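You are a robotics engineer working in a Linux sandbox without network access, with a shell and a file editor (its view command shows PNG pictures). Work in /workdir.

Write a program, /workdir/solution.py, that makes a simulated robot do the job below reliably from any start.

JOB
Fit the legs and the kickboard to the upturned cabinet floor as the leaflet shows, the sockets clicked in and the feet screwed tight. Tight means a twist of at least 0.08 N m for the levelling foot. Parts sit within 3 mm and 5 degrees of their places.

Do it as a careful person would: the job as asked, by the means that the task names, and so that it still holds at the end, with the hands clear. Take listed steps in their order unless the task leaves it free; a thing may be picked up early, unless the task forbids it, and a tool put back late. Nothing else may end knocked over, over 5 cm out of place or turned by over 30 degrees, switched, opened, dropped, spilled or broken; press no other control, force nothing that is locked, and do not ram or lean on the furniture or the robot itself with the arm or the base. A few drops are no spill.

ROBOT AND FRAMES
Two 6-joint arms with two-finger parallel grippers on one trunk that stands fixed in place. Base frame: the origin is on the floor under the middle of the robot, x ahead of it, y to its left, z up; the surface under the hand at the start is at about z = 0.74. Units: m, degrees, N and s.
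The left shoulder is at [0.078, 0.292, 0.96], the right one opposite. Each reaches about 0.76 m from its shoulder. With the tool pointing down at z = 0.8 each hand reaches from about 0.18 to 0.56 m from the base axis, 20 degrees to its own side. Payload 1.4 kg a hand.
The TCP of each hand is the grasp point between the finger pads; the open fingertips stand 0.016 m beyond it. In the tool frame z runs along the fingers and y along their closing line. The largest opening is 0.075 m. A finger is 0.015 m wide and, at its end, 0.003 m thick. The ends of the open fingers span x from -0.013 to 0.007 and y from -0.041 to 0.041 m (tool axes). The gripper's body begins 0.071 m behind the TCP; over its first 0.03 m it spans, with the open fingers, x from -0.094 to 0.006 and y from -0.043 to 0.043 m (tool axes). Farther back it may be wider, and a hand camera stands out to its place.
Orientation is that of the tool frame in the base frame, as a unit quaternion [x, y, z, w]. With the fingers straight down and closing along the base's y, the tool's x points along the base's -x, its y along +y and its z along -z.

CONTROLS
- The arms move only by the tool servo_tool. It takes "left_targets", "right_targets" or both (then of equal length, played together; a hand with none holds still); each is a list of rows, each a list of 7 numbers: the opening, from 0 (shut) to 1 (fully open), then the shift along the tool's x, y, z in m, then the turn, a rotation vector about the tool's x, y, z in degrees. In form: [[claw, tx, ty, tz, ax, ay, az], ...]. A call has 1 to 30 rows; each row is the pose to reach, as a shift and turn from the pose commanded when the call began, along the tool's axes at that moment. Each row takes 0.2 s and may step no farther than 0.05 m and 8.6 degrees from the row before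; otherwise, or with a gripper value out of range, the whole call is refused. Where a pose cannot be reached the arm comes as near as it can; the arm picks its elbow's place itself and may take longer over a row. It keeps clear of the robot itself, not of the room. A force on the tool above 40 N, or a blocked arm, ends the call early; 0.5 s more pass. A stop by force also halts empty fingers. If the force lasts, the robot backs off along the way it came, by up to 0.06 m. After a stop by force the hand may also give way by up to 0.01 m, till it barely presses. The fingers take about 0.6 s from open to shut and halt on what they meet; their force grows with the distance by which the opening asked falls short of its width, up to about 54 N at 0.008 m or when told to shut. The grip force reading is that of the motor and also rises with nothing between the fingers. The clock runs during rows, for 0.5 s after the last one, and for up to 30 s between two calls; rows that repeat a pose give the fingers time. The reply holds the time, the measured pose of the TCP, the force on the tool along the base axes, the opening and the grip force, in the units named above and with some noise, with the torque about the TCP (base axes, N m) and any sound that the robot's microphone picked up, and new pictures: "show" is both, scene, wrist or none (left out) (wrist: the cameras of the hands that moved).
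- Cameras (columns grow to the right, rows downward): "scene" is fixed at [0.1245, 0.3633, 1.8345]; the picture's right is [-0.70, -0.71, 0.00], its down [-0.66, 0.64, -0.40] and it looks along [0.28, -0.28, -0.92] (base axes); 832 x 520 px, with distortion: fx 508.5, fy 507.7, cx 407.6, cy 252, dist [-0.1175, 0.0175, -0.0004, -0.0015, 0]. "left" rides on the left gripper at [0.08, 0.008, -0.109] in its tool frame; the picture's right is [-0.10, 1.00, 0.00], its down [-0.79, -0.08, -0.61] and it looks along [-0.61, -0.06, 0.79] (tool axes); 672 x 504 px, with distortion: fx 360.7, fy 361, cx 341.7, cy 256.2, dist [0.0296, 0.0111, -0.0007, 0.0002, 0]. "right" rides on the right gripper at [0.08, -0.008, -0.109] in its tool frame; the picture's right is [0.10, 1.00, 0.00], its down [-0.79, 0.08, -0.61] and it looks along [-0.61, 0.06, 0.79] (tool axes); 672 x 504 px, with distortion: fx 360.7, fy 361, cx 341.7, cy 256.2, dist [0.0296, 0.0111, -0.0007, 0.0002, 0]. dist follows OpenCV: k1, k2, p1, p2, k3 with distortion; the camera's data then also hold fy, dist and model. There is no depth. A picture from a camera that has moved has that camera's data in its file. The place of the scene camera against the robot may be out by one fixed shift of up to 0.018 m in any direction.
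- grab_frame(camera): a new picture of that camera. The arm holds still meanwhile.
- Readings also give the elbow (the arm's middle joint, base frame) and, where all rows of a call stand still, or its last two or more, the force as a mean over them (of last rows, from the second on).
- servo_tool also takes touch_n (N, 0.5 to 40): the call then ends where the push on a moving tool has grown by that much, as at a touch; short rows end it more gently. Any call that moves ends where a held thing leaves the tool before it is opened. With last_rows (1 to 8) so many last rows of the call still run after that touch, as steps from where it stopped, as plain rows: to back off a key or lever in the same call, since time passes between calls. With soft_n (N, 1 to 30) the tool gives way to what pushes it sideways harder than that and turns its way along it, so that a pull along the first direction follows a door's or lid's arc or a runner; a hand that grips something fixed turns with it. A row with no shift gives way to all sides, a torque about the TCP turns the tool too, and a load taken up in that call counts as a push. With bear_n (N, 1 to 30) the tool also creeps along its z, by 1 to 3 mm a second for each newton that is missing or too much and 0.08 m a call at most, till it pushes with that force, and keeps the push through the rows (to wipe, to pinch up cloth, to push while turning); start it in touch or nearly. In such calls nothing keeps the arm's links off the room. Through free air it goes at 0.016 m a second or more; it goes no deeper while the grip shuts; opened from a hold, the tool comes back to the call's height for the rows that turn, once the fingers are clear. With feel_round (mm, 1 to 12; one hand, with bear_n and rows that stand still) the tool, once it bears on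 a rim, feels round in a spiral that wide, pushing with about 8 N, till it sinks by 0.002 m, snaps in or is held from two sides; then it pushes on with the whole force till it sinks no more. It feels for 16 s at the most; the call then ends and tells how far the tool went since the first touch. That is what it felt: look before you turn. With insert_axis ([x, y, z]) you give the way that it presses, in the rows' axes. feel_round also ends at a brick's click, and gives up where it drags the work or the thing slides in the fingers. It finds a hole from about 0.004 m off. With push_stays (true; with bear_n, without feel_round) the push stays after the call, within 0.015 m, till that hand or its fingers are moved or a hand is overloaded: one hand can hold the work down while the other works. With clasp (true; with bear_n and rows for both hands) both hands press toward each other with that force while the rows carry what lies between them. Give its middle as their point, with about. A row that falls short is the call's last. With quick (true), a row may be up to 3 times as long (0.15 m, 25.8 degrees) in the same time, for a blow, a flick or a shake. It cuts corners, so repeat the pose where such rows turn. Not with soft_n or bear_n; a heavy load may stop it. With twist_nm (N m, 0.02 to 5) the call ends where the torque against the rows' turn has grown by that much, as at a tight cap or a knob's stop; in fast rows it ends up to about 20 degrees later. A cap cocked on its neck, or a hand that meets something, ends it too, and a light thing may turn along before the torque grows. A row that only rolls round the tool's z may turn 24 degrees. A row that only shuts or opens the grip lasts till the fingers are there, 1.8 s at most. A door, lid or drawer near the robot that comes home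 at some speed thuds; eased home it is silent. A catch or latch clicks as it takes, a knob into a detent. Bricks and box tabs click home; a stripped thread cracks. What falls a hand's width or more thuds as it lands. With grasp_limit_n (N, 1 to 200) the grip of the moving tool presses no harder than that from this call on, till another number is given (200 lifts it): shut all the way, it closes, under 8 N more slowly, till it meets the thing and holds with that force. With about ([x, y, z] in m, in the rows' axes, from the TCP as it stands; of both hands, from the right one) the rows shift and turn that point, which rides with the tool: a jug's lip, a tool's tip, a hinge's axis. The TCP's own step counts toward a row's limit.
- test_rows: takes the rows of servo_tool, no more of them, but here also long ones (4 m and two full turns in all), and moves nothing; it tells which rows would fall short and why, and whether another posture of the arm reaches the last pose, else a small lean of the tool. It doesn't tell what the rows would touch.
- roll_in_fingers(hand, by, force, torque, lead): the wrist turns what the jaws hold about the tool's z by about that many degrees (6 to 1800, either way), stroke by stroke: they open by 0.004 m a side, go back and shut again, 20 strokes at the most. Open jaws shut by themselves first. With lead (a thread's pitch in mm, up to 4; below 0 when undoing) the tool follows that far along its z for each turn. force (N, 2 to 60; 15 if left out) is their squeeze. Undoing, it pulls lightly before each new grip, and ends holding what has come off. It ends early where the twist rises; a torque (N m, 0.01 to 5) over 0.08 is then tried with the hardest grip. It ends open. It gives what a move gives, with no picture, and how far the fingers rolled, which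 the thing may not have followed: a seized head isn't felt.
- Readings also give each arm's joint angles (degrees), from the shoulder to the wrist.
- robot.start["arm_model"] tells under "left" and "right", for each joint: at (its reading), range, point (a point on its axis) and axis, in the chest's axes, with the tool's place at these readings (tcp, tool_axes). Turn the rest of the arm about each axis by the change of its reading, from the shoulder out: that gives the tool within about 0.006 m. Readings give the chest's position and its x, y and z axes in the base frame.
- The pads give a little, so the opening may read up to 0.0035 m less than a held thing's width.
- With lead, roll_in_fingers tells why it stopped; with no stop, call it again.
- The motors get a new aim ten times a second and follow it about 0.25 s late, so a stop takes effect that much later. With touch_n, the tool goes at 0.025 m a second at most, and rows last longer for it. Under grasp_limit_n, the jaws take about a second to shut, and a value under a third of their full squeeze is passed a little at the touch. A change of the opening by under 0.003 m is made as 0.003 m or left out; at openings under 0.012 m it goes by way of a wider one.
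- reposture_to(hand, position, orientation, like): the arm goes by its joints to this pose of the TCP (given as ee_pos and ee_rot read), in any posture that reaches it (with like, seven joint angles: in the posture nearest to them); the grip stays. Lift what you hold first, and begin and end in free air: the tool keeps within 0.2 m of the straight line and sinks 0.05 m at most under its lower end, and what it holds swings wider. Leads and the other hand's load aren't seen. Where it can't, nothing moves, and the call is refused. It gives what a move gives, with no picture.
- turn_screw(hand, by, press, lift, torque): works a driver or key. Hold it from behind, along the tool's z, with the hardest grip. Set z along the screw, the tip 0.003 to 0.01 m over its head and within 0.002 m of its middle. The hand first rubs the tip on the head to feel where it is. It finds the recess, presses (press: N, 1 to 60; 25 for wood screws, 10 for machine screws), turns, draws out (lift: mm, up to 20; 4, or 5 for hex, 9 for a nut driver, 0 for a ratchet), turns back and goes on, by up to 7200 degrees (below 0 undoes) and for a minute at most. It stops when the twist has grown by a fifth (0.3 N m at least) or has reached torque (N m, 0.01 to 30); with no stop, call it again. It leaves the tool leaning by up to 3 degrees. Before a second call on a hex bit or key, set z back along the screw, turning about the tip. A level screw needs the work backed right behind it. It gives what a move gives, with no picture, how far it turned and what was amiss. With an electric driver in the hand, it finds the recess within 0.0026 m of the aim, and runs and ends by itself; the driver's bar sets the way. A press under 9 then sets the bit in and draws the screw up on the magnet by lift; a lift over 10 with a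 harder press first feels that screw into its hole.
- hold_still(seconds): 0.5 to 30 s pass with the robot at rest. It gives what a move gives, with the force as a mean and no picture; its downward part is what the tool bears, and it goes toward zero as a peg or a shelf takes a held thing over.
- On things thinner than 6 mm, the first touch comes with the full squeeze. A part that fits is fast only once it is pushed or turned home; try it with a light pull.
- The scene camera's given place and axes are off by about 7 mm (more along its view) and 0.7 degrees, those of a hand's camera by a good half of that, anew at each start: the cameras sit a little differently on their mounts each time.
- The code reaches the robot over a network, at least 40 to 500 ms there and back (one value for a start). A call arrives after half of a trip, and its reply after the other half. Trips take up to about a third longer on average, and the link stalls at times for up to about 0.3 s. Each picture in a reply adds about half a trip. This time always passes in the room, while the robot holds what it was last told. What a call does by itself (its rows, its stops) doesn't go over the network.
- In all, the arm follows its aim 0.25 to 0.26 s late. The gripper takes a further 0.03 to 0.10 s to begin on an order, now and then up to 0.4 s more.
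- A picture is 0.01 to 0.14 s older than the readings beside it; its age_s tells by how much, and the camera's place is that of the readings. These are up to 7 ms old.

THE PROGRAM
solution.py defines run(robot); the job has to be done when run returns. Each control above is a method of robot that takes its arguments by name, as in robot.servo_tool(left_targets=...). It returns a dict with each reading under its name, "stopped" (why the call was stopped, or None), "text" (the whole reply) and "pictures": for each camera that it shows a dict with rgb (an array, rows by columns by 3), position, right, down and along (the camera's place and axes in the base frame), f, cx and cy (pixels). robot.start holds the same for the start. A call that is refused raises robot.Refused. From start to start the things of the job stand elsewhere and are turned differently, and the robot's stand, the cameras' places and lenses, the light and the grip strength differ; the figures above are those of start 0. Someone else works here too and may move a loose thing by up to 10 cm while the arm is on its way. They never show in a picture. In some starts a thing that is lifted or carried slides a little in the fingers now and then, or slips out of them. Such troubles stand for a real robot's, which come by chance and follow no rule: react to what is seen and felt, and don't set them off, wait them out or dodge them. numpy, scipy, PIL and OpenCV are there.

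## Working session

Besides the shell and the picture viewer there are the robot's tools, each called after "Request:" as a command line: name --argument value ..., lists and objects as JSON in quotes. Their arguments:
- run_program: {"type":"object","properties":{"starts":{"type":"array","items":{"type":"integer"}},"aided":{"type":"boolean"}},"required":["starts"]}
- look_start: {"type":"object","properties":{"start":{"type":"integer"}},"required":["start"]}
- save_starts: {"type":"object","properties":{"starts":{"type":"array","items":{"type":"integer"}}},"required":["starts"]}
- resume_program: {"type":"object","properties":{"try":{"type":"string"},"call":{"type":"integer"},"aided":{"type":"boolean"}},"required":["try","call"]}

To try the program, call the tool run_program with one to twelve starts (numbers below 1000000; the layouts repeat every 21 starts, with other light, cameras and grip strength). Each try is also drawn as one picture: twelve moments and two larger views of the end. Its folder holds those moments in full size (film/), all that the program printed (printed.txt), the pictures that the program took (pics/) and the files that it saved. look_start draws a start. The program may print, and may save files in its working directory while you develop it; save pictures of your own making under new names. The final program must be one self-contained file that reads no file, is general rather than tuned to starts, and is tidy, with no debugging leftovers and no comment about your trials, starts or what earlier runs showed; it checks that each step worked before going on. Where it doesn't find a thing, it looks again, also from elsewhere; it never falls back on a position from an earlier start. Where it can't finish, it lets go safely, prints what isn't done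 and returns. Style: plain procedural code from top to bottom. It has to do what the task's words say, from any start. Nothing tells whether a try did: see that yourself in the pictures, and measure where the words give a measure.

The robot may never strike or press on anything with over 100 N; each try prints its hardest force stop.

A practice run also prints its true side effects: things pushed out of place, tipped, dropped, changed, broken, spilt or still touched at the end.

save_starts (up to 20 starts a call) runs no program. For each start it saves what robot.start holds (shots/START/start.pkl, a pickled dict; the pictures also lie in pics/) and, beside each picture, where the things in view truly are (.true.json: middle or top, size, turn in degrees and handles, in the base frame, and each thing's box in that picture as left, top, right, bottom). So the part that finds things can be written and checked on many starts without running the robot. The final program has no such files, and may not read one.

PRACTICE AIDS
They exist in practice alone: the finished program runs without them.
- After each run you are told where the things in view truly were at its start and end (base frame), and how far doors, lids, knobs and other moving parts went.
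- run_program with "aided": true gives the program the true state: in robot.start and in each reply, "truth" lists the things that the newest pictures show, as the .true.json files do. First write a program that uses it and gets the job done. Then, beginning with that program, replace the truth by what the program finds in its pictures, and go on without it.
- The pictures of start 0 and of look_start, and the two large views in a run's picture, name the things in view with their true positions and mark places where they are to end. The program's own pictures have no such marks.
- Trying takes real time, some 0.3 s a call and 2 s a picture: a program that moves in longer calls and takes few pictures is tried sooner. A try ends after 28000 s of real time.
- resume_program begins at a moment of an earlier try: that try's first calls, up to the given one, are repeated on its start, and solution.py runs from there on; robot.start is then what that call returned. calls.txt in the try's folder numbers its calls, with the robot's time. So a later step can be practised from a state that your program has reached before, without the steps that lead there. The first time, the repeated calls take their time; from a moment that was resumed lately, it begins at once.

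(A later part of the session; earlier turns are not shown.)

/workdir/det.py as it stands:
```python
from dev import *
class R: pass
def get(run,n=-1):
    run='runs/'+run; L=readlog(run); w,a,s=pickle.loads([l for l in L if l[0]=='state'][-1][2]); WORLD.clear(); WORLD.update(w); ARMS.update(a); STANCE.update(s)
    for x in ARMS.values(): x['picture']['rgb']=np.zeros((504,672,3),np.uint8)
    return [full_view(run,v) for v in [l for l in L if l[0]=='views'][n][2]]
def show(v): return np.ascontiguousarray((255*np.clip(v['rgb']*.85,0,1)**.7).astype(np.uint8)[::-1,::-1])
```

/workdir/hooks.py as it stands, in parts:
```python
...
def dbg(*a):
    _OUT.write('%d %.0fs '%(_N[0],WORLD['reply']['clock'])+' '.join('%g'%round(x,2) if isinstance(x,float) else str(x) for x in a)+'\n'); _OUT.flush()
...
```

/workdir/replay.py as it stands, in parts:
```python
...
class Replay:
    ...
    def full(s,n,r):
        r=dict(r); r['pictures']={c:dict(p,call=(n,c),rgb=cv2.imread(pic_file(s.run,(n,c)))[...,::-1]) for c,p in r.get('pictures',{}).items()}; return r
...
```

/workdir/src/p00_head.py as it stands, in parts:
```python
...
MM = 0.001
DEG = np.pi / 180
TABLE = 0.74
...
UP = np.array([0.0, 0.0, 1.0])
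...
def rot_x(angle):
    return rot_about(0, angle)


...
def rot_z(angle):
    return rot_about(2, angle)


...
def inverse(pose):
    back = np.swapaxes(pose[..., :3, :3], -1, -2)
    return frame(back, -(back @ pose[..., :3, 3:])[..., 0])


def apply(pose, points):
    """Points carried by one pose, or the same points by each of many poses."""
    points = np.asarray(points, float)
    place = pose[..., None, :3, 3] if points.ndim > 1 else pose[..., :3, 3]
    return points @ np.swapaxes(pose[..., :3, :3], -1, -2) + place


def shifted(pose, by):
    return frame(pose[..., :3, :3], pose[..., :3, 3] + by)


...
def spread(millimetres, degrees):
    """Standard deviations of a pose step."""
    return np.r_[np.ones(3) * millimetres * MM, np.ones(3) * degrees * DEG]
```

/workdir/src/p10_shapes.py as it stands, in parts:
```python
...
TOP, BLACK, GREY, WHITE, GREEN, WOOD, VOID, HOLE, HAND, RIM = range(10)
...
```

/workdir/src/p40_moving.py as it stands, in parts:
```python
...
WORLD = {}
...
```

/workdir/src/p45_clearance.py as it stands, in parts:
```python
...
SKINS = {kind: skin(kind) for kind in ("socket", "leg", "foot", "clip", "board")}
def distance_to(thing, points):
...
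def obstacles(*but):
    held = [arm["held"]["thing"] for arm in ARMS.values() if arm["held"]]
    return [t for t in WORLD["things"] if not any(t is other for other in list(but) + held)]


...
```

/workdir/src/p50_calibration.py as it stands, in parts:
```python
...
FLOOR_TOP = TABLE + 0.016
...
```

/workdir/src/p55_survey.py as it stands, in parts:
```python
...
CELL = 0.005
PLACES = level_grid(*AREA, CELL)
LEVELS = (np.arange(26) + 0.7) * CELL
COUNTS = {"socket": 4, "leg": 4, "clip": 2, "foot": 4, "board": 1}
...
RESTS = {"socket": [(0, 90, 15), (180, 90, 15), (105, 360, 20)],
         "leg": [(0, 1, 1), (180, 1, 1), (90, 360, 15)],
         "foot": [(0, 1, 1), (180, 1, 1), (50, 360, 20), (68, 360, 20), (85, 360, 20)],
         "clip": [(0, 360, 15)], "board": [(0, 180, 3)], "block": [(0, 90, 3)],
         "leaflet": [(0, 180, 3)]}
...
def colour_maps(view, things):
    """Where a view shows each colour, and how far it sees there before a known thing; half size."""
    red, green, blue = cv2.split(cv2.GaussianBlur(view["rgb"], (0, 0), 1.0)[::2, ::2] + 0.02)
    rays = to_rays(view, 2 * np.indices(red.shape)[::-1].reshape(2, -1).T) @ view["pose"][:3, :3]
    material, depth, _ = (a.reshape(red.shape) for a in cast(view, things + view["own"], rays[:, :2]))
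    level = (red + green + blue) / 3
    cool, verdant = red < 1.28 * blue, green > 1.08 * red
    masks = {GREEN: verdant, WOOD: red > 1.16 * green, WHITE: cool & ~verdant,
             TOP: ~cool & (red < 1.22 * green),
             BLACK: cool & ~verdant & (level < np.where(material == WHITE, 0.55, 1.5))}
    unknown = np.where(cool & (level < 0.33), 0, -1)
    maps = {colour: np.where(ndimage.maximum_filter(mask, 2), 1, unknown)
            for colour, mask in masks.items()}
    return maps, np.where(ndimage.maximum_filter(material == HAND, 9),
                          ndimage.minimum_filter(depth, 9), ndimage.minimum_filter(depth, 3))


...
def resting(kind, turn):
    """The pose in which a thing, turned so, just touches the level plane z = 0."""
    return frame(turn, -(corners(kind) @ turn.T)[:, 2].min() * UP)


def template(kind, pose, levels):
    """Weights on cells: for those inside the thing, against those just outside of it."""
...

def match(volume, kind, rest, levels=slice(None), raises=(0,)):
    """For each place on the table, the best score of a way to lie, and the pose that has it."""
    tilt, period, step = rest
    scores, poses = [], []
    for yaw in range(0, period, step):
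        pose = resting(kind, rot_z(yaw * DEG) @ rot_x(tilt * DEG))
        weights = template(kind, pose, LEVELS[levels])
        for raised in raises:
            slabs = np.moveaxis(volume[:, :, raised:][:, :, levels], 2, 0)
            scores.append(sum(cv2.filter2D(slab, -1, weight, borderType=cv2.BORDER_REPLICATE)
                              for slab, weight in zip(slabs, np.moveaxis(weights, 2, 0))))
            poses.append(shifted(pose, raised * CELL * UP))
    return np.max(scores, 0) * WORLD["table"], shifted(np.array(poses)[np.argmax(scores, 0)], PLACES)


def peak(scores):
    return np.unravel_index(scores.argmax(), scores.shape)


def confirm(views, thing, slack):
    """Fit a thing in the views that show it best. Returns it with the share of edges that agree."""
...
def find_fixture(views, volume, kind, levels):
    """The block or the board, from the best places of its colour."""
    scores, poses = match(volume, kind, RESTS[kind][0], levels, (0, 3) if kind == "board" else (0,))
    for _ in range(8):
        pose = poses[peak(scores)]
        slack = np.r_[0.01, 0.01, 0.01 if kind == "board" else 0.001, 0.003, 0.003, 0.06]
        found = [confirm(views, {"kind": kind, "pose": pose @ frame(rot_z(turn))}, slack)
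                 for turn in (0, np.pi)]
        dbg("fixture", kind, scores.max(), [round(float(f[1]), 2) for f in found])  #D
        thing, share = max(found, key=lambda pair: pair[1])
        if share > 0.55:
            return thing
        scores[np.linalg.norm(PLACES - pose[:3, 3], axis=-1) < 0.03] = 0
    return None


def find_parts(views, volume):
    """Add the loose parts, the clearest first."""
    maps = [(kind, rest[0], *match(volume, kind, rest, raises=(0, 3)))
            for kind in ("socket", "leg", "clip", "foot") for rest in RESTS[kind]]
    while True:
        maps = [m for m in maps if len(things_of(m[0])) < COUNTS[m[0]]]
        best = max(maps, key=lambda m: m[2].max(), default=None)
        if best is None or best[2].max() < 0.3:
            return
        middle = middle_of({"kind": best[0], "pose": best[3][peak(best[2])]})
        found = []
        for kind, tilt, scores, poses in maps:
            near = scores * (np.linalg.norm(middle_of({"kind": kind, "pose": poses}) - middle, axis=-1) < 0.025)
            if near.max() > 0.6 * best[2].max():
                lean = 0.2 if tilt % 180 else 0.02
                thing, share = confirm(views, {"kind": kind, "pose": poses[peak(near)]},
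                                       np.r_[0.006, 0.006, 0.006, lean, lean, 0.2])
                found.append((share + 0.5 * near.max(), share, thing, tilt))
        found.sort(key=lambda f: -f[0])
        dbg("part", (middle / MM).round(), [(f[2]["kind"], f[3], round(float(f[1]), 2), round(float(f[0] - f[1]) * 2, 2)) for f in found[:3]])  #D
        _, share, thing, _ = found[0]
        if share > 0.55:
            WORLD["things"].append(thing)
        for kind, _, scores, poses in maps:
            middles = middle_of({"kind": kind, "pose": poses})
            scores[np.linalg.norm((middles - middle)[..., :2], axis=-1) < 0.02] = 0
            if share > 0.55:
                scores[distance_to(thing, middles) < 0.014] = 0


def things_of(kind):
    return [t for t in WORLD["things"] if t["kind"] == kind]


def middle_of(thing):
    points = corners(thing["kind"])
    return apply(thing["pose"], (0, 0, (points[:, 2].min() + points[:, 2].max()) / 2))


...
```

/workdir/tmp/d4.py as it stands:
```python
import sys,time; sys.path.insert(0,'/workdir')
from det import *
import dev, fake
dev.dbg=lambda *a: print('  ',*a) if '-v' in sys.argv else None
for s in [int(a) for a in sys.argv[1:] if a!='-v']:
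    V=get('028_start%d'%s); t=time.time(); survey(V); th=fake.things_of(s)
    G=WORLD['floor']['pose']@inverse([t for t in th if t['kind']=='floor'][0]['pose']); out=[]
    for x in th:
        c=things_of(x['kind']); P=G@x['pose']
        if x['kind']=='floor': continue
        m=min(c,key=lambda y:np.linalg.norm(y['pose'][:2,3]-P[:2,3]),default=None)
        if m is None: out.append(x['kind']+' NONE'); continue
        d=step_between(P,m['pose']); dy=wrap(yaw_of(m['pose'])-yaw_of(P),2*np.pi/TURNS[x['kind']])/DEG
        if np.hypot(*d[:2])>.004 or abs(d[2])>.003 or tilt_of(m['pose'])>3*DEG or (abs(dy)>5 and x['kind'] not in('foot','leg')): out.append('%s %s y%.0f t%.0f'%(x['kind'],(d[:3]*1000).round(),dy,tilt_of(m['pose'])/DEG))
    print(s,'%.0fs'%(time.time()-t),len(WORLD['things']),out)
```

```bash
cd /workdir; python3 - <<'E'
s=open('src/p55_survey.py').read()
s=s.replace('''WOOD: red > 1.16 * green, WHITE: cool & ~verdant,
''','''WOOD: red > 1.16 * green, WHITE: cool & ~verdant & (material != WHITE),
''')
a=s.index('def match('); b=s.index('def peak')
s=s[:a]+'''def ground_at(points):
    """The height of what a part would stand on: table, cabinet floor, block or a hole in it."""
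    ground = np.full(points.shape[:-1], TABLE)
    for thing in things_of("floor") + things_of("block"):
        local = np.abs(apply(inverse(thing["pose"]), points)[..., :2])
        if thing["kind"] == "floor":
            ground[(local < (0.17, 0.12)).all(-1)] = FLOOR_TOP
        else:
            ground[(local < 0.078).all(-1)] = TABLE + 0.041
            ground[np.linalg.norm(local - 0.04, axis=-1) < 0.008] = TABLE + 0.012
    return ground


def match(volume, kind, rest, levels=slice(None)):
    """For each place on the table, the best score of a way to lie, and the pose that has it."""
    tilt, period, step = rest
    poses = np.array([resting(kind, rot_z(yaw * DEG) @ rot_x(tilt * DEG))
                      for yaw in range(0, period, step)])
    ground = ground_at(PLACES) - TABLE
    layers_ = np.rint(ground / CELL).astype(int)[..., None] + np.arange(len(LEVELS) - 8)
    slabs = np.moveaxis(np.take_along_axis(volume, layers_, 2)[:, :, levels], 2, 0)
    scores = [sum(cv2.filter2D(slab, -1, weight, borderType=cv2.BORDER_REPLICATE) for slab, weight
                  in zip(slabs, np.moveaxis(template(kind, pose, LEVELS[levels]), 2, 0)))
              for pose in poses]
    return (np.max(scores, 0) * WORLD["table"],
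            shifted(poses[np.argmax(scores, 0)], PLACES + ground[..., None] * UP))


'''+s[b:]
# per-support matching
a=s.index('    ground = ground_at(PLACES) - TABLE'); b=s.index('def peak')
s=s[:a]+'''    ground = ground_at(PLACES) - TABLE
    raises = np.rint(ground / CELL).astype(int)
    scores = np.zeros((len(poses), *ground.shape))
    for pose, score in zip(poses, scores):
        weights = np.moveaxis(template(kind, pose, LEVELS[levels]), 2, 0)
        for raised in np.unique(raises):
            slabs = np.moveaxis(volume[:, :, raised:][:, :, levels], 2, 0)
            score += (raises == raised) * sum(
                cv2.filter2D(slab, -1, weight, borderType=cv2.BORDER_REPLICATE)
                for slab, weight in zip(slabs, weights))
    return (scores.max(0) * WORLD["table"],
            shifted(poses[scores.argmax(0)], PLACES + ground[..., None] * UP))


'''+s[b:]
s=s.replace('''levels, (0, 3) if kind == "board" else (0,))''','levels)').replace('match(volume, kind, rest, raises=(0, 3))','match(volume, kind, rest)')
a=s.index('def find_parts('); b=s.index('def things_of')
s=s[:a]+'''def overlaps(thing, depth):
    points = apply(thing["pose"], SKINS[thing["kind"]])
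    return any(distance_to(other, points).min() < -depth for other in obstacles(thing)
               if other["kind"] in COUNTS)


def find_parts(views, volume):
    """Add the loose parts, the clearest first; at each place all likely ways to lie compete."""
    maps = []
    for kind in ("socket", "leg", "clip", "foot"):
        for rest in RESTS[kind]:
            scores, poses = match(volume, kind, rest)
            maps.append((kind, rest[0], scores, poses, middle_of({"kind": kind, "pose": poses})))
    for _ in range(150):
        maps = [m for m in maps if len(things_of(m[0])) < COUNTS[m[0]] and m[2].max() > 0.28]
        if not maps:
            break
        most, middle = max(((m[2].max(), m[4][peak(m[2])]) for m in maps), key=lambda pair: pair[0])
        found = []
        for kind, tilt, scores, poses, middles in maps:
            apart = np.linalg.norm((middles - middle)[..., :2], axis=-1)
            place = peak(scores * (apart < 0.02))
            thing = {"kind": kind, "pose": poses[place]}
            if scores[place] > 0.65 * most and not overlaps(thing, 0.008):
                slack = spread(8, 12) if tilt % 180 else np.r_[0.006, 0.006, 0.0005, 0.005, 0.005, 0.2]
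                thing, share = confirm(views, thing, slack)
                if share > 0.6 and not overlaps(thing, 0.005):
                    found.append((share + 0.5 * scores[place], thing))
                dbg("part", (middle / MM).round(), kind, tilt, scores[place], share)  #D
            scores[apart < 0.012] = 0
        if found:
            WORLD["things"].append(max(found, key=lambda pair: pair[0])[1])
            for _, _, scores, _, middles in maps:
                scores[distance_to(WORLD["things"][-1], middles) < 0.012] = 0


'''+s[b:]
s=s.replace('np.arange(26) + 0.7','np.arange(28) + 0.7')
open('src/p55_survey.py','w').write(s)
E
sed -i "s/dev.dbg=lambda \*a: print('  ',\*a) if '-v' in sys.argv else None/dev.dbg=lambda *a: print('  ',*[round(float(x),2) if isinstance(x,(float,np.floating)) else x for x in a]) if '-v' in sys.argv else None/" tmp/d4.py
(python3 tmp/d4.py 0 1 2 3 4 5 -v > tmp/o1.txt 2>&1 & python3 tmp/d4.py 6 7 8 9 10 -v > tmp/o2.txt 2>&1; wait); cat tmp/o1.txt tmp/o2.txt | grep -v "   part"
```

```text
   leaflet 0.27 [ 0.79 -0.39] 141.0
   fixture board 0.36 [0.63, 0.86]
   fixture block 0.43 [0.95, 0.94]
0 77s 17 ['socket [66. 97. -1.] y-30 t0']
   leaflet 0.34 [ 0.79 -0.18] 84.0
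   fixture board 0.38 [0.67, 0.8]
   fixture block 0.45 [0.89, 0.89]
1 78s 16 ['leg [121. -98.  -1.] y34 t0', 'clip [-4. -3.  1.] y-1 t0', 'socket [114. -68.  -1.] y41 t0', 'foot [-4. -1.  1.] y-1 t0']
   leaflet 0.25 [ 0.89 -0.17] 6.0
   fixture board 0.39 [0.67, 0.81]
   fixture block 0.33 [0.75, 0.74]
2 141s 13 ['leg [ 193. -132.   -0.] y-15 t1', 'clip NONE', 'clip NONE', 'socket [168. -74.  -0.] y45 t0', 'foot [  60. -203.   -0.] y8 t0', 'socket [  10. -101.   -0.] y31 t0']
   leaflet 0.3 [ 0.82 -0.25] 78.0
   fixture board 0.09 [0.71, 0.79]
   fixture block 0.33 [0.77, 0.78]
3 75s 17 ['leg [-2.  2. 96.] y-42 t180', 'leg [  42. -116.   -0.] y-10 t0']
   leaflet 0.28 [ 0.93 -0.32] 159.0
   fixture board 0.39 [0.73, 0.83]
   fixture block 0.45 [0.85, 0.85]
4 69s 16 ['leg [326.  -5.   0.] y-35 t0', 'leg [ 3. -1. 95.] y-6 t180', 'socket [  44. -132.   -1.] y-6 t0']
   leaflet 0.3 [ 0.76 -0.28] 78.0
   fixture board 0.39 [0.72, 0.82]
   fixture block 0.47 [0.91, 0.9]
5 50s 18 ['foot [ 61. -31.  31.] y-1 t76']
   leaflet 0.25 [ 0.89 -0.18] 30.0
   fixture board 0.38 [0.71, 0.76]
   fixture block 0.45 [0.82, 0.83]
6 93s 17 ['clip [-167. -118.    1.] y-150 t0']
   leaflet 0.22 [ 0.89 -0.28] 174.0
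   fixture board 0.36 [0.69, 0.79]
   fixture block 0.42 [0.69, 0.69]
7 60s 17 ['leg [194. -71.   1.] y-26 t0', 'socket [-5.  1.  1.] y1 t0']
   leaflet 0.34 [ 0.71 -0.21] 78.0
   fixture board 0.39 [0.73, 0.84]
   fixture block 0.44 [0.71, 0.7]
8 67s 18 ['foot [-16. -21.  26.] y-0 t54']
   leaflet 0.26 [ 0.8  -0.07] 66.0
   fixture board 0.32 [0.77, 0.83]
   fixture block 0.37 [0.86, 0.86]
9 61s 17 ['leg [207. -76.  -0.] y-13 t0']
   leaflet 0.34 [ 0.86 -0.18] 12.0
   fixture board 0.41 [0.77, 0.82]
   fixture block 0.49 [0.93, 0.93]
10 106s 16 ['leg [ 219. -122.   -0.] y11 t0', 'leg [ 0.  3. 94.] y12 t180', 'socket [133. -13.  -1.] y16 t0']
```

```bash
cd /workdir; ls; wc -l src/*
```

```text
an1.py
an10.py
an11.py
an12.py
an13.py
an14.py
an2.py
an3.py
an4.py
an5.py
an6.py
an7.py
an8.py
an9.py
base0.py
base1.py
build.py
det.py
dev.py
exp1.py
exp2.py
exp3.py
exp4.py
exp5.py
exp6.py
exp7.py
exp8.py
fake.py
fg1.py
fitpic.py
hooks.py
kin.py
lib_dev.py
pic.py
pics
replay.py
runs
sh1.py
shapefit.py
sheet.py
shots
solution.py
src
start0
t_floor.py
tmp
  109 src/p00_head.py
  139 src/p10_shapes.py
  209 src/p20_vision.py
  102 src/p30_arm.py
  196 src/p40_moving.py
  224 src/p45_clearance.py
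  235 src/p50_calibration.py
  238 src/p55_survey.py
  178 src/p60_grasping.py
  160 src/p70_fitting.py
   84 src/p80_board.py
 1874 total
```

```bash
cd /workdir; cat src/p00_head.py src/p10_shapes.py src/p20_vision.py
```

```text
"""Fit sockets, legs, clips, feet and kickboard to the upturned cabinet floor.

The hand cameras measure everything against edge models of the parts. The floor's holes and
edges also calibrate the arms, whose readings are some millimetres and degrees off.
"""
from itertools import combinations, permutations, product

import cv2
import numpy as np
from scipy import ndimage
from scipy.optimize import least_squares, linear_sum_assignment
from scipy.spatial import ConvexHull
from scipy.spatial.distance import cdist
from scipy.spatial.transform import Rotation

MM = 0.001
DEG = np.pi / 180
TABLE = 0.74
HANDS = ("left", "right")
SIDE = {"left": 1.0, "right": -1.0}
UP = np.array([0.0, 0.0, 1.0])


# ---------------------------------------------------------------- frames

def rot_about(axis, angle):
    """Turns about a base axis, one for each angle."""
    turn = np.zeros(np.shape(angle) + (3, 3))
    a, b = (axis + 1) % 3, (axis + 2) % 3
    turn[..., axis, axis] = 1
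    turn[..., a, a] = turn[..., b, b] = np.cos(angle)
    turn[..., b, a] = np.sin(angle)
    turn[..., a, b] = -turn[..., b, a]
    return turn


def rot_x(angle):
    return rot_about(0, angle)


def rot_y(angle):
    return rot_about(1, angle)


def rot_z(angle):
    return rot_about(2, angle)


def frame(turn=np.eye(3), place=(0, 0, 0)):
    pose = np.zeros(np.broadcast_shapes(turn.shape[:-2], np.shape(place)[:-1]) + (4, 4))
    pose[..., :3, :3], pose[..., :3, 3], pose[..., 3, 3] = turn, place, 1
    return pose


def inverse(pose):
    back = np.swapaxes(pose[..., :3, :3], -1, -2)
    return frame(back, -(back @ pose[..., :3, 3:])[..., 0])


def apply(pose, points):
    """Points carried by one pose, or the same points by each of many poses."""
    points = np.asarray(points, float)
    place = pose[..., None, :3, 3] if points.ndim > 1 else pose[..., :3, 3]
    return points @ np.swapaxes(pose[..., :3, :3], -1, -2) + place


def shifted(pose, by):
    return frame(pose[..., :3, :3], pose[..., :3, 3] + by)


def turn_of(vector):
    return cv2.Rodrigues(np.asarray(vector, float))[0]


def vector_of(turn):
    return Rotation.from_matrix(turn).as_rotvec()


def moved(pose, step):
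    """The pose shifted and turned about its own origin, along the base axes."""
    return frame(turn_of(step[3:]) @ pose[:3, :3], pose[:3, 3] + step[:3])


def step_between(old, new):
    turn = new[..., :3, :3] @ np.swapaxes(old[..., :3, :3], -1, -2)
    return np.concatenate([new[..., :3, 3] - old[..., :3, 3], vector_of(turn)], -1)


def yaw_of(pose):
    return np.arctan2(pose[1, 0] - pose[0, 1], pose[0, 0] + pose[1, 1])


def tilt_of(pose):
    return np.arccos(np.clip(pose[2, 2], -1, 1))


def wrap(angle, period=2 * np.pi):
    return (angle + period / 2) % period - period / 2


def unit(vector):
    return vector / (np.linalg.norm(vector, axis=-1, keepdims=True) + 1e-12)


def spread(millimetres, degrees):
    """Standard deviations of a pose step."""
    return np.r_[np.ones(3) * millimetres * MM, np.ones(3) * degrees * DEG]


# ---------------------------------------------------------------- shapes (in mm, z up from the base)

TOP, BLACK, GREY, WHITE, GREEN, WOOD, VOID, HOLE, HAND, RIM = range(10)


def solid(points, material, traced=True, sparse=1.0):
    """A convex piece with its faces and edges."""
    points = np.asarray(points, float) * MM
    hull = ConvexHull(points)
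    edges, between = [], []
    for face, (corners, neighbours) in enumerate(zip(hull.simplices, hull.neighbors)):
        for k, other in enumerate(neighbours):
            if face < other and hull.equations[face, :3] @ hull.equations[other, :3] < 1 - 1e-9:
                edges.append(points[np.delete(corners, k)])
                between.append((face, other))
    middle = points.mean(0)
    return {"points": points[hull.vertices], "faces": hull.equations, "edges": np.array(edges),
            "between": np.array(between), "planes": np.unique(hull.equations.round(8), axis=0),
            "middle": middle, "radius": np.linalg.norm(points - middle, axis=1).max(),
            "material": material, "traced": traced, "sparse": sparse}


def circle(radius, sides=32, x=0.0, y=0.0):
    angles = np.arange(sides) * 2 * np.pi / sides
    return np.c_[x + radius * np.cos(angles), y + radius * np.sin(angles)]


def rounded(half, radius, steps):
    """A square with rounded corners; with two steps they are cut off."""
    angles = np.linspace(0, np.pi / 2, steps)
    corner = half - radius + radius * np.c_[np.cos(angles), np.sin(angles)]
    return np.vstack([corner * (sx, sy) for sx in (-1, 1) for sy in (-1, 1)])


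def layers(*pairs):
    return np.vstack([np.c_[shape, np.full(len(shape), z)] for shape, z in pairs])


def prism(shape, low, high):
    return layers((shape, low), (shape, high))


def box(xs, ys, zs):
    return [(x, y, z) for x in xs for y in ys for z in zs]


def socket_shape(peg=4.7, low=10.0, plate=5.7, corner=7.0, boss=23.0, bevel=1.0, tip=1.0):
    pieces = [solid(layers((rounded(29 - bevel, corner - bevel, 5), low),
                           (rounded(29, corner, 5), low + bevel),
                           (rounded(29, corner, 5), low + plate - bevel),
                           (rounded(29 - bevel, corner - bevel, 5), low + plate)), BLACK),
              solid(layers((circle(boss), low + plate - 1), (circle(boss), 38 - bevel),
                           (circle(boss - bevel), 38)), BLACK)]
    for x, y in PEGS:
        pieces.append(solid(layers((circle(peg - tip, 12, x, y), 0), (circle(peg, 12, x, y), 1.5),
                                   (circle(peg, 12, x, y), low + 1)), BLACK))
    return pieces


def leg_shape(half=13.0, cut=4.0, spigot=22.0, bore=11.3, sunk=1.3, bevel=0.4, tip=0.5, wide=16.0):
    return [solid(layers((rounded(half - tip, cut, 2), 0), (rounded(half, cut, 2), tip),
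                         (rounded(half, cut, 2), spigot + 1)), BLACK),
            solid(layers((circle(wide), spigot), (circle(wide), 95 - bevel),
                         (circle(wide - bevel), 95)), BLACK),
            solid(prism(circle(bore), 94.95 - sunk, 95 - sunk), VOID)]


def foot_shape(stem=10.5, neck=30.0, collar=16.8, knob=48.3, rim=27.1, bevel=2.0, under=1.0, tip=3.5):
    return [solid(layers((circle(stem - tip, 24), 0), (circle(stem, 24), tip),
                         (circle(stem, 24), neck + 1)), BLACK),
            solid(prism(circle(collar), neck, knob + 1), BLACK),
            solid(layers((circle(rim - under, 12), knob), (circle(rim, 12), knob + under),
                         (circle(rim, 12), 64 - bevel), (circle(rim - bevel, 12), 64)), BLACK)]


def clip_shape(inner=16.7, outer=21.0, gap=34.7, neck=3.8, head=10.7, back=35.1, end=38.1, cut=2.2,
               drop=2.6, tall=15.3):
    angles = (np.linspace(gap, 360 - gap, 19) - 90) * DEG
    ways = np.c_[np.cos(angles), np.sin(angles)]
    pieces = [solid(prism(np.vstack([ways[i:i + 2] * inner, ways[i:i + 2] * outer]), 0, tall), GREY)
              for i in range(18)]
    return pieces + [solid(box((-neck, neck), (inner + 1, back + 1), (0, tall)), GREY),
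                     solid(box((-head, head), (back, end), (2.4, tall - drop))
                           + box((2.4 - head, head - 2.4), (back, end), [0])
                           + box((cut - head, head - cut), (back, end), [tall]), GREY)]


def floor_shape():
    return [solid(box((-170, 170), (-120, 120), (-0.05, 0)), WHITE, sparse=2.0),
            solid(box((-169.9, 169.9), (-119.9, 119.9), (-16, -0.05)), RIM, traced=False),
            solid(prism(np.array([(-11.5, 72), (11.5, 72), (0, 89.5)]), 0, 0.05), HOLE)]


def board_shape(inner=5.3, outer=15.45, wall=3.6, lip=2.9, low=22.0, high=53.9, thick=8.1, proud=16.6,
                cut=2.4, rise=4.0):
    pieces = [solid(box((-170, 170), (-thick, thick), (0, 115)), GREEN, sparse=2.0)]
    for x, side in product((-115, 115), (-1, 1)):
        far, faces = x + side * outer, (-proud, lip - proud)
        pieces += [solid(box((far - side * wall, far), (lip - proud, -thick), (low, high)), BLACK),
                   solid(box((x + side * inner, far), faces, (low + rise, high))
                         + box((x + side * (inner + cut), far), faces, [low]), BLACK)]
    return pieces


def stand_shape(near=45.0, far=68.0, slot=10.0, wide=29.0, high=30.0, base=6.0):
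    return [solid(box((-far, far), (-wide, wide), (0, base)), WOOD)] + [
        solid(box((a * near, a * far), (b * slot, b * wide), (base, high)), WOOD)
        for a, b in product((-1, 1), (-1, 1))]


def finger_shape(side):
    sections = [[(x, side * y, z) for x in (6.5, far) for y in (0, thick)]
                for z, far, thick in ((16, -4, 2), (0, -18, 5), (-28, -42, 15), (-44, -56, 20),
                                      (-58, -70, 23), (-72, -94, 23))]
    return [solid(a + b, HAND, traced=False) for a, b in zip(sections, sections[1:])]


PEGS = [(x, y) for x in (-20, 20) for y in (-20, 20)]
SHAPES = {
    "socket": socket_shape(), "leg": leg_shape(), "foot": foot_shape(), "clip": clip_shape(),
    "floor": floor_shape(), "board": board_shape(), "stand": stand_shape(),
    "block": [solid(box((-78, 78), (-78, 78), (0, 41)), WOOD)] + [
        solid(prism(circle(11.5, 16, 2 * x, 2 * y), 41, 41.05), HOLE) for x, y in PEGS],
    "leaflet": [solid(box((-210, 210), (-97, 97), [0]) + box((-210, 210), [0], [265]), WHITE)],
    "trunk": [solid(box((-100, 180), (-450, 450), (745, 850)), HAND, traced=False)],
    "holes": [solid(prism(circle(4.7, 16, x, y), 0, 0.05), HOLE, sparse=0.7) for x, y in PEGS],
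    "finger+": finger_shape(1), "finger-": finger_shape(-1),
    "palm": [solid(box((-94, 7), (-60, 60), (-100, -62)), HAND, traced=False)],
    "link": [solid(layers((circle(30, 6), -42), (circle(54, 8), 0), (circle(30, 6), 42)), HAND,
                   traced=False)],
}


def hand_things(tool, opening):
    return [{"kind": "finger+", "pose": tool @ frame(place=(0, opening / 2, 0))},
            {"kind": "finger-", "pose": tool @ frame(place=(0, -opening / 2, 0))},
            {"kind": "palm", "pose": tool}]


# ---------------------------------------------------------------- edge fitting

# Nominal colours, as parts of the floor's white; a pair of them gives the channel of an edge.
COLOURS = np.array([[0.78, 0.67, 0.48], [0.18, 0.18, 0.19], [0.5, 0.52, 0.55], [1.0, 1.0, 1.0],
                    [0.52, 0.64, 0.54], [0.85, 0.62, 0.42], [0.03, 0.03, 0.03], [0.3, 0.26, 0.2],
                    [0.2, 0.2, 0.2], [0.6, 0.5, 0.35]])


def edge_channels():
    """Per pair (inside, outside) the mix of colours that rises outward, or zeros."""
    table = np.zeros((len(COLOURS), len(COLOURS), 3))
    for a, b in ((BLACK, TOP), (BLACK, WHITE), (BLACK, GREEN), (BLACK, WOOD), (BLACK, GREY),
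                 (BLACK, RIM), (GREY, WHITE), (GREEN, WHITE), (VOID, BLACK), (HOLE, WHITE),
                 (HOLE, WOOD), (TOP, WHITE), (RIM, WHITE), (WOOD, WHITE), (HAND, WHITE),
                 (HAND, TOP), (HAND, GREEN), (HAND, WOOD), (HAND, RIM)):
        table[a, b] = unit(COLOURS[b] - COLOURS[a])
    for a in (GREY, GREEN):
        for b in (TOP, WOOD, RIM):
            table[a, b] = (1.6, 0.0, -1.5) if a == GREY else (2.0, -1.7, 0.0)
    table[GREY, GREEN] = (-1.0, 2.0, -1.0)
    return table - table.transpose(1, 0, 2)


CHANNELS = edge_channels()


def make_view(picture, pose, white):
    return {"rgb": picture["rgb"].astype(np.float32) / np.float32(white), "pose": pose,
            "f": np.array([picture["f"], picture.get("fy", picture["f"])]),
            "centre": np.array([picture["cx"], picture["cy"]]),
            "dist": np.array(picture.get("dist", np.zeros(5)), float), "own": []}


def to_pixels(view, xy):
    k1, k2, p1, p2, k3 = view["dist"]
    x, y = xy[..., 0], xy[..., 1]
    r = np.minimum(x * x + y * y, 2.0)
    gain = 1 + r * (k1 + r * (k2 + r * k3))
    bent = np.stack([x * gain + 2 * p1 * x * y + p2 * (r + 2 * x * x),
                     y * gain + 2 * p2 * x * y + p1 * (r + 2 * y * y)], -1)
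    return bent * view["f"] + view["centre"]


def project(view, points):
    local = apply(inverse(view["pose"]), points)
    return to_pixels(view, local[..., :2] / np.maximum(local[..., 2:], 1e-3))


def to_rays(view, pixels):
    lens = np.array([[view["f"][0], 0, view["centre"][0]], [0, view["f"][1], view["centre"][1]],
                     [0, 0, 1]])
    xy = cv2.undistortPoints(np.array(pixels, float).reshape(-1, 1, 2), lens, view["dist"])[:, 0]
    return np.c_[xy, np.ones(len(xy))] @ view["pose"][:3, :3].T


def on_level(view, pixels, height):
    rays = to_rays(view, pixels)
    eye = view["pose"][:3, 3]
    return eye + rays * (height - eye[2]) / np.minimum(rays[:, 2:], -1e-3)


def inside_picture(view, pixels, margin):
    rows, columns = view["rgb"].shape[:2]
    return ((pixels > margin) & (pixels < np.array([columns, rows]) - 1 - margin)).all(-1)


def cast(view, things, xy):
    """Material, depth and index of the thing that each ray meets first."""
    rays = np.c_[xy, np.ones(len(xy))]
    depth = np.full(len(rays), np.inf)
    material = np.full(len(rays), TOP)
    owner = np.full(len(rays), -1)
    ways = unit(rays)
    for index, thing in enumerate(things):
        pose = inverse(view["pose"]) @ thing["pose"]
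        for piece in SHAPES[thing["kind"]]:
            middle = apply(pose, piece["middle"])
            along = ways @ middle
            near = np.nonzero((middle @ middle - along ** 2 < piece["radius"] ** 2)
                              & (along > -piece["radius"]))[0]
            if not len(near):
                continue
            normals = piece["planes"][:, :3] @ pose[:3, :3].T
            slope = rays[near] @ normals.T
            slope[np.abs(slope) < 1e-12] = 1e-12
            reach = (normals @ pose[:3, 3] - piece["planes"][:, 3]) / slope
            enter = np.where(slope < 0, reach, -np.inf).max(1)
            leave = np.where(slope > 0, reach, np.inf).min(1)
            enter -= 0.004 * (piece["material"] == VOID) * (enter < leave)
            hit = (enter < leave) & (enter > 0) & (enter < depth[near])
            depth[near[hit]], material[near[hit]] = enter[hit], piece["material"]
            owner[near[hit]] = index
    return material, depth, owner


def outline(view, things, spacing):
    """Points on the outlines of the things' pieces (camera frame), and outward normals."""
    points, normals = [np.zeros((0, 3))], [np.zeros((0, 2))]
    for thing in things:
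        pose = inverse(view["pose"]) @ thing["pose"]
        eye = inverse(pose)[:3, 3]
        for piece in SHAPES[thing["kind"]]:
            if not piece["traced"]:
                continue
            facing = piece["faces"][:, :3] @ eye + piece["faces"][:, 3] > 0
            rim = facing[piece["between"][:, 0]] != facing[piece["between"][:, 1]]
            ends = apply(pose, piece["edges"][rim])
            ends = ends[ends[:, :, 2].max(1) > 0.03]
            if not len(ends):
                continue
            length = np.linalg.norm(ends[:, 1] - ends[:, 0], axis=1)
            total = np.r_[0, np.cumsum(length)]
            middle = apply(pose, piece["middle"])
            gap = spacing * np.linalg.norm(middle) / view["f"][0] * piece["sparse"]
            marks = np.arange(gap / 2, total[-1], gap)
            which = np.searchsorted(total, marks) - 1
            way = ends[which, 1] - ends[which, 0]
            spot = ends[which, 0] + way * ((marks - total[which]) / length[which])[:, None]
            plane = np.cross(spot, way)
            plane *= -np.sign(plane @ middle)[:, None]
            ahead = spot[:, 2] > 0.03
            points.append(spot[ahead])
            normals.append(unit(plane[ahead, :2]))
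    return np.vstack(points), np.vstack(normals)


def visible_edges(view, things, others, reach, spacing=3.0):
    """Outline points that show a colour step: base frame place, normal and channel of each."""
    points, normals = outline(view, things, spacing)
    xy = points[:, :2] / points[:, 2:]
    keep = (np.abs(xy) < 1.3).all(1) & inside_picture(view, to_pixels(view, xy), reach + 3)
    points, normals, xy = points[keep], normals[keep], xy[keep]
    scene = things + others + view["own"]
    offsets = np.array([-1.0, 1.5, 3.0, -3.0 - reach, 3.0 + reach]) / view["f"][0]
    probes = (xy[None] + offsets[:, None, None] * normals[None]).reshape(-1, 2)
    material, depth, owner = (a.reshape(5, -1) for a in cast(view, scene, probes))
    channel = CHANNELS[material[0], material[1]]
    keep = (owner[0] >= 0) & (owner[0] < len(things)) & channel.any(1)
    keep &= (material[1] == material[2]) & (depth[0] > points[:, 2] - 0.02)
    keep &= (depth[1] > points[:, 2] - 0.004) | (owner[1] == owner[0])
    keep &= ~((material == HAND) & (material[0] != HAND)).any(0)
    return apply(view["pose"], points[keep]), normals[keep], channel[keep]


def find_steps(view, points, normals, channel, reach):
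    """How far along its normal each edge lies in the picture (pixels), and its strength."""
    ticks = np.arange(-reach - 3, reach + 3.01, 0.5)
    across = normals[:, ::-1] * (1, -1)
    line = project(view, points)[:, None] + ticks[None, :, None] * normals[:, None]
    profile = 0
    for side in (-1.0, 0.0, 1.0):
        spots = (line + side * across[:, None]).astype(np.float32)
        profile = profile + cv2.remap(view["rgb"], spots[..., 0], spots[..., 1], cv2.INTER_LINEAR,
                                      borderMode=cv2.BORDER_REPLICATE) / 3
    slope = ndimage.gaussian_filter1d((profile * channel[:, None]).sum(2), 1.6, order=1) * 2
    peak = (slope[:, 6:-6] >= slope[:, 5:-7]) & (slope[:, 6:-6] > slope[:, 7:-5])
    score = slope[:, 6:-6] * peak * np.exp(-0.5 * (ticks[6:-6] / reach) ** 2)
    best = score.argmax(1) + 6
    rows = np.arange(len(best))
    before, at, after = slope[rows, best - 1], slope[rows, best], slope[rows, best + 1]
    fine = np.clip((after - before) / np.maximum(2 * (2 * at - before - after), 1e-9), -1, 1)
    return ticks[best] + 0.5 * fine, np.where(score.max(1) > 0, at, 0.0)


def edge_rows(view, points, normals, origin):
    """Pixels along each normal per shift and turn of the points about the origin."""
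    local = apply(inverse(view["pose"]), points)
    xy = local[:, :2] / local[:, 2:]
    pull = np.c_[normals, -(normals * xy).sum(1)] * view["f"][0] / local[:, 2:]
    pull = pull @ view["pose"][:3, :3].T
    return np.c_[pull, np.cross(points - origin, pull)]


def fit_edges(views, things, others, slack, reaches=(10, 5, 3, 2), centre=None, spacing=3.0):
    """Move the things as one until their outlines lie on the pictures' edges.

    slack gives the deviations allowed from centre (left out: the first thing's pose). The result
    holds the first thing's pose, the information on it, and the share of edges that agree.
    """
    pose = things[0]["pose"]
    centre = pose if centre is None else centre
    prior = np.diag(1 / np.asarray(slack) ** 2)
    result = {"pose": pose, "info": np.zeros((6, 6)), "share": 0.0, "count": 0}
    for reach in reaches:
        change = pose @ inverse(things[0]["pose"])
        placed = [{"kind": t["kind"], "pose": change @ t["pose"]} for t in things]
        terms = []
        for view in views:
            points, normals, channel = visible_edges(view, placed, others, reach, spacing)
            if len(points):
                miss, strength = find_steps(view, points, normals, channel, reach)
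                terms.append(np.c_[edge_rows(view, points, normals, pose[:3, 3]), miss,
                                   np.clip(strength / 0.012 - 0.3, 0, 1)])
        if sum(map(len, terms)) < 8:
            return dict(result, share=0.0, count=0)
        terms = np.vstack(terms)
        rows, miss, clear = terms[:, :6], terms[:, 6], terms[:, 7]
        back, step = step_between(pose, centre), np.zeros(6)
        for width in np.geomspace(reach, max(0.12 * reach, 0.35), 6):
            weight = clear / (1 + ((miss - rows @ step) / width) ** 2) ** 2
            info = (rows.T * weight) @ rows / max(0.7, 0.15 * reach) ** 2
            pull = rows.T @ (weight * miss) / max(0.7, 0.15 * reach) ** 2
            step = np.linalg.solve(info + prior, pull + prior @ back)
        pose = moved(pose, step)
        agree = (np.abs(miss - rows @ step) < 0.9) & (clear > 0.3)
        result = {"pose": pose, "info": info, "share": agree.mean(), "count": int(agree.sum())}
    return result
```

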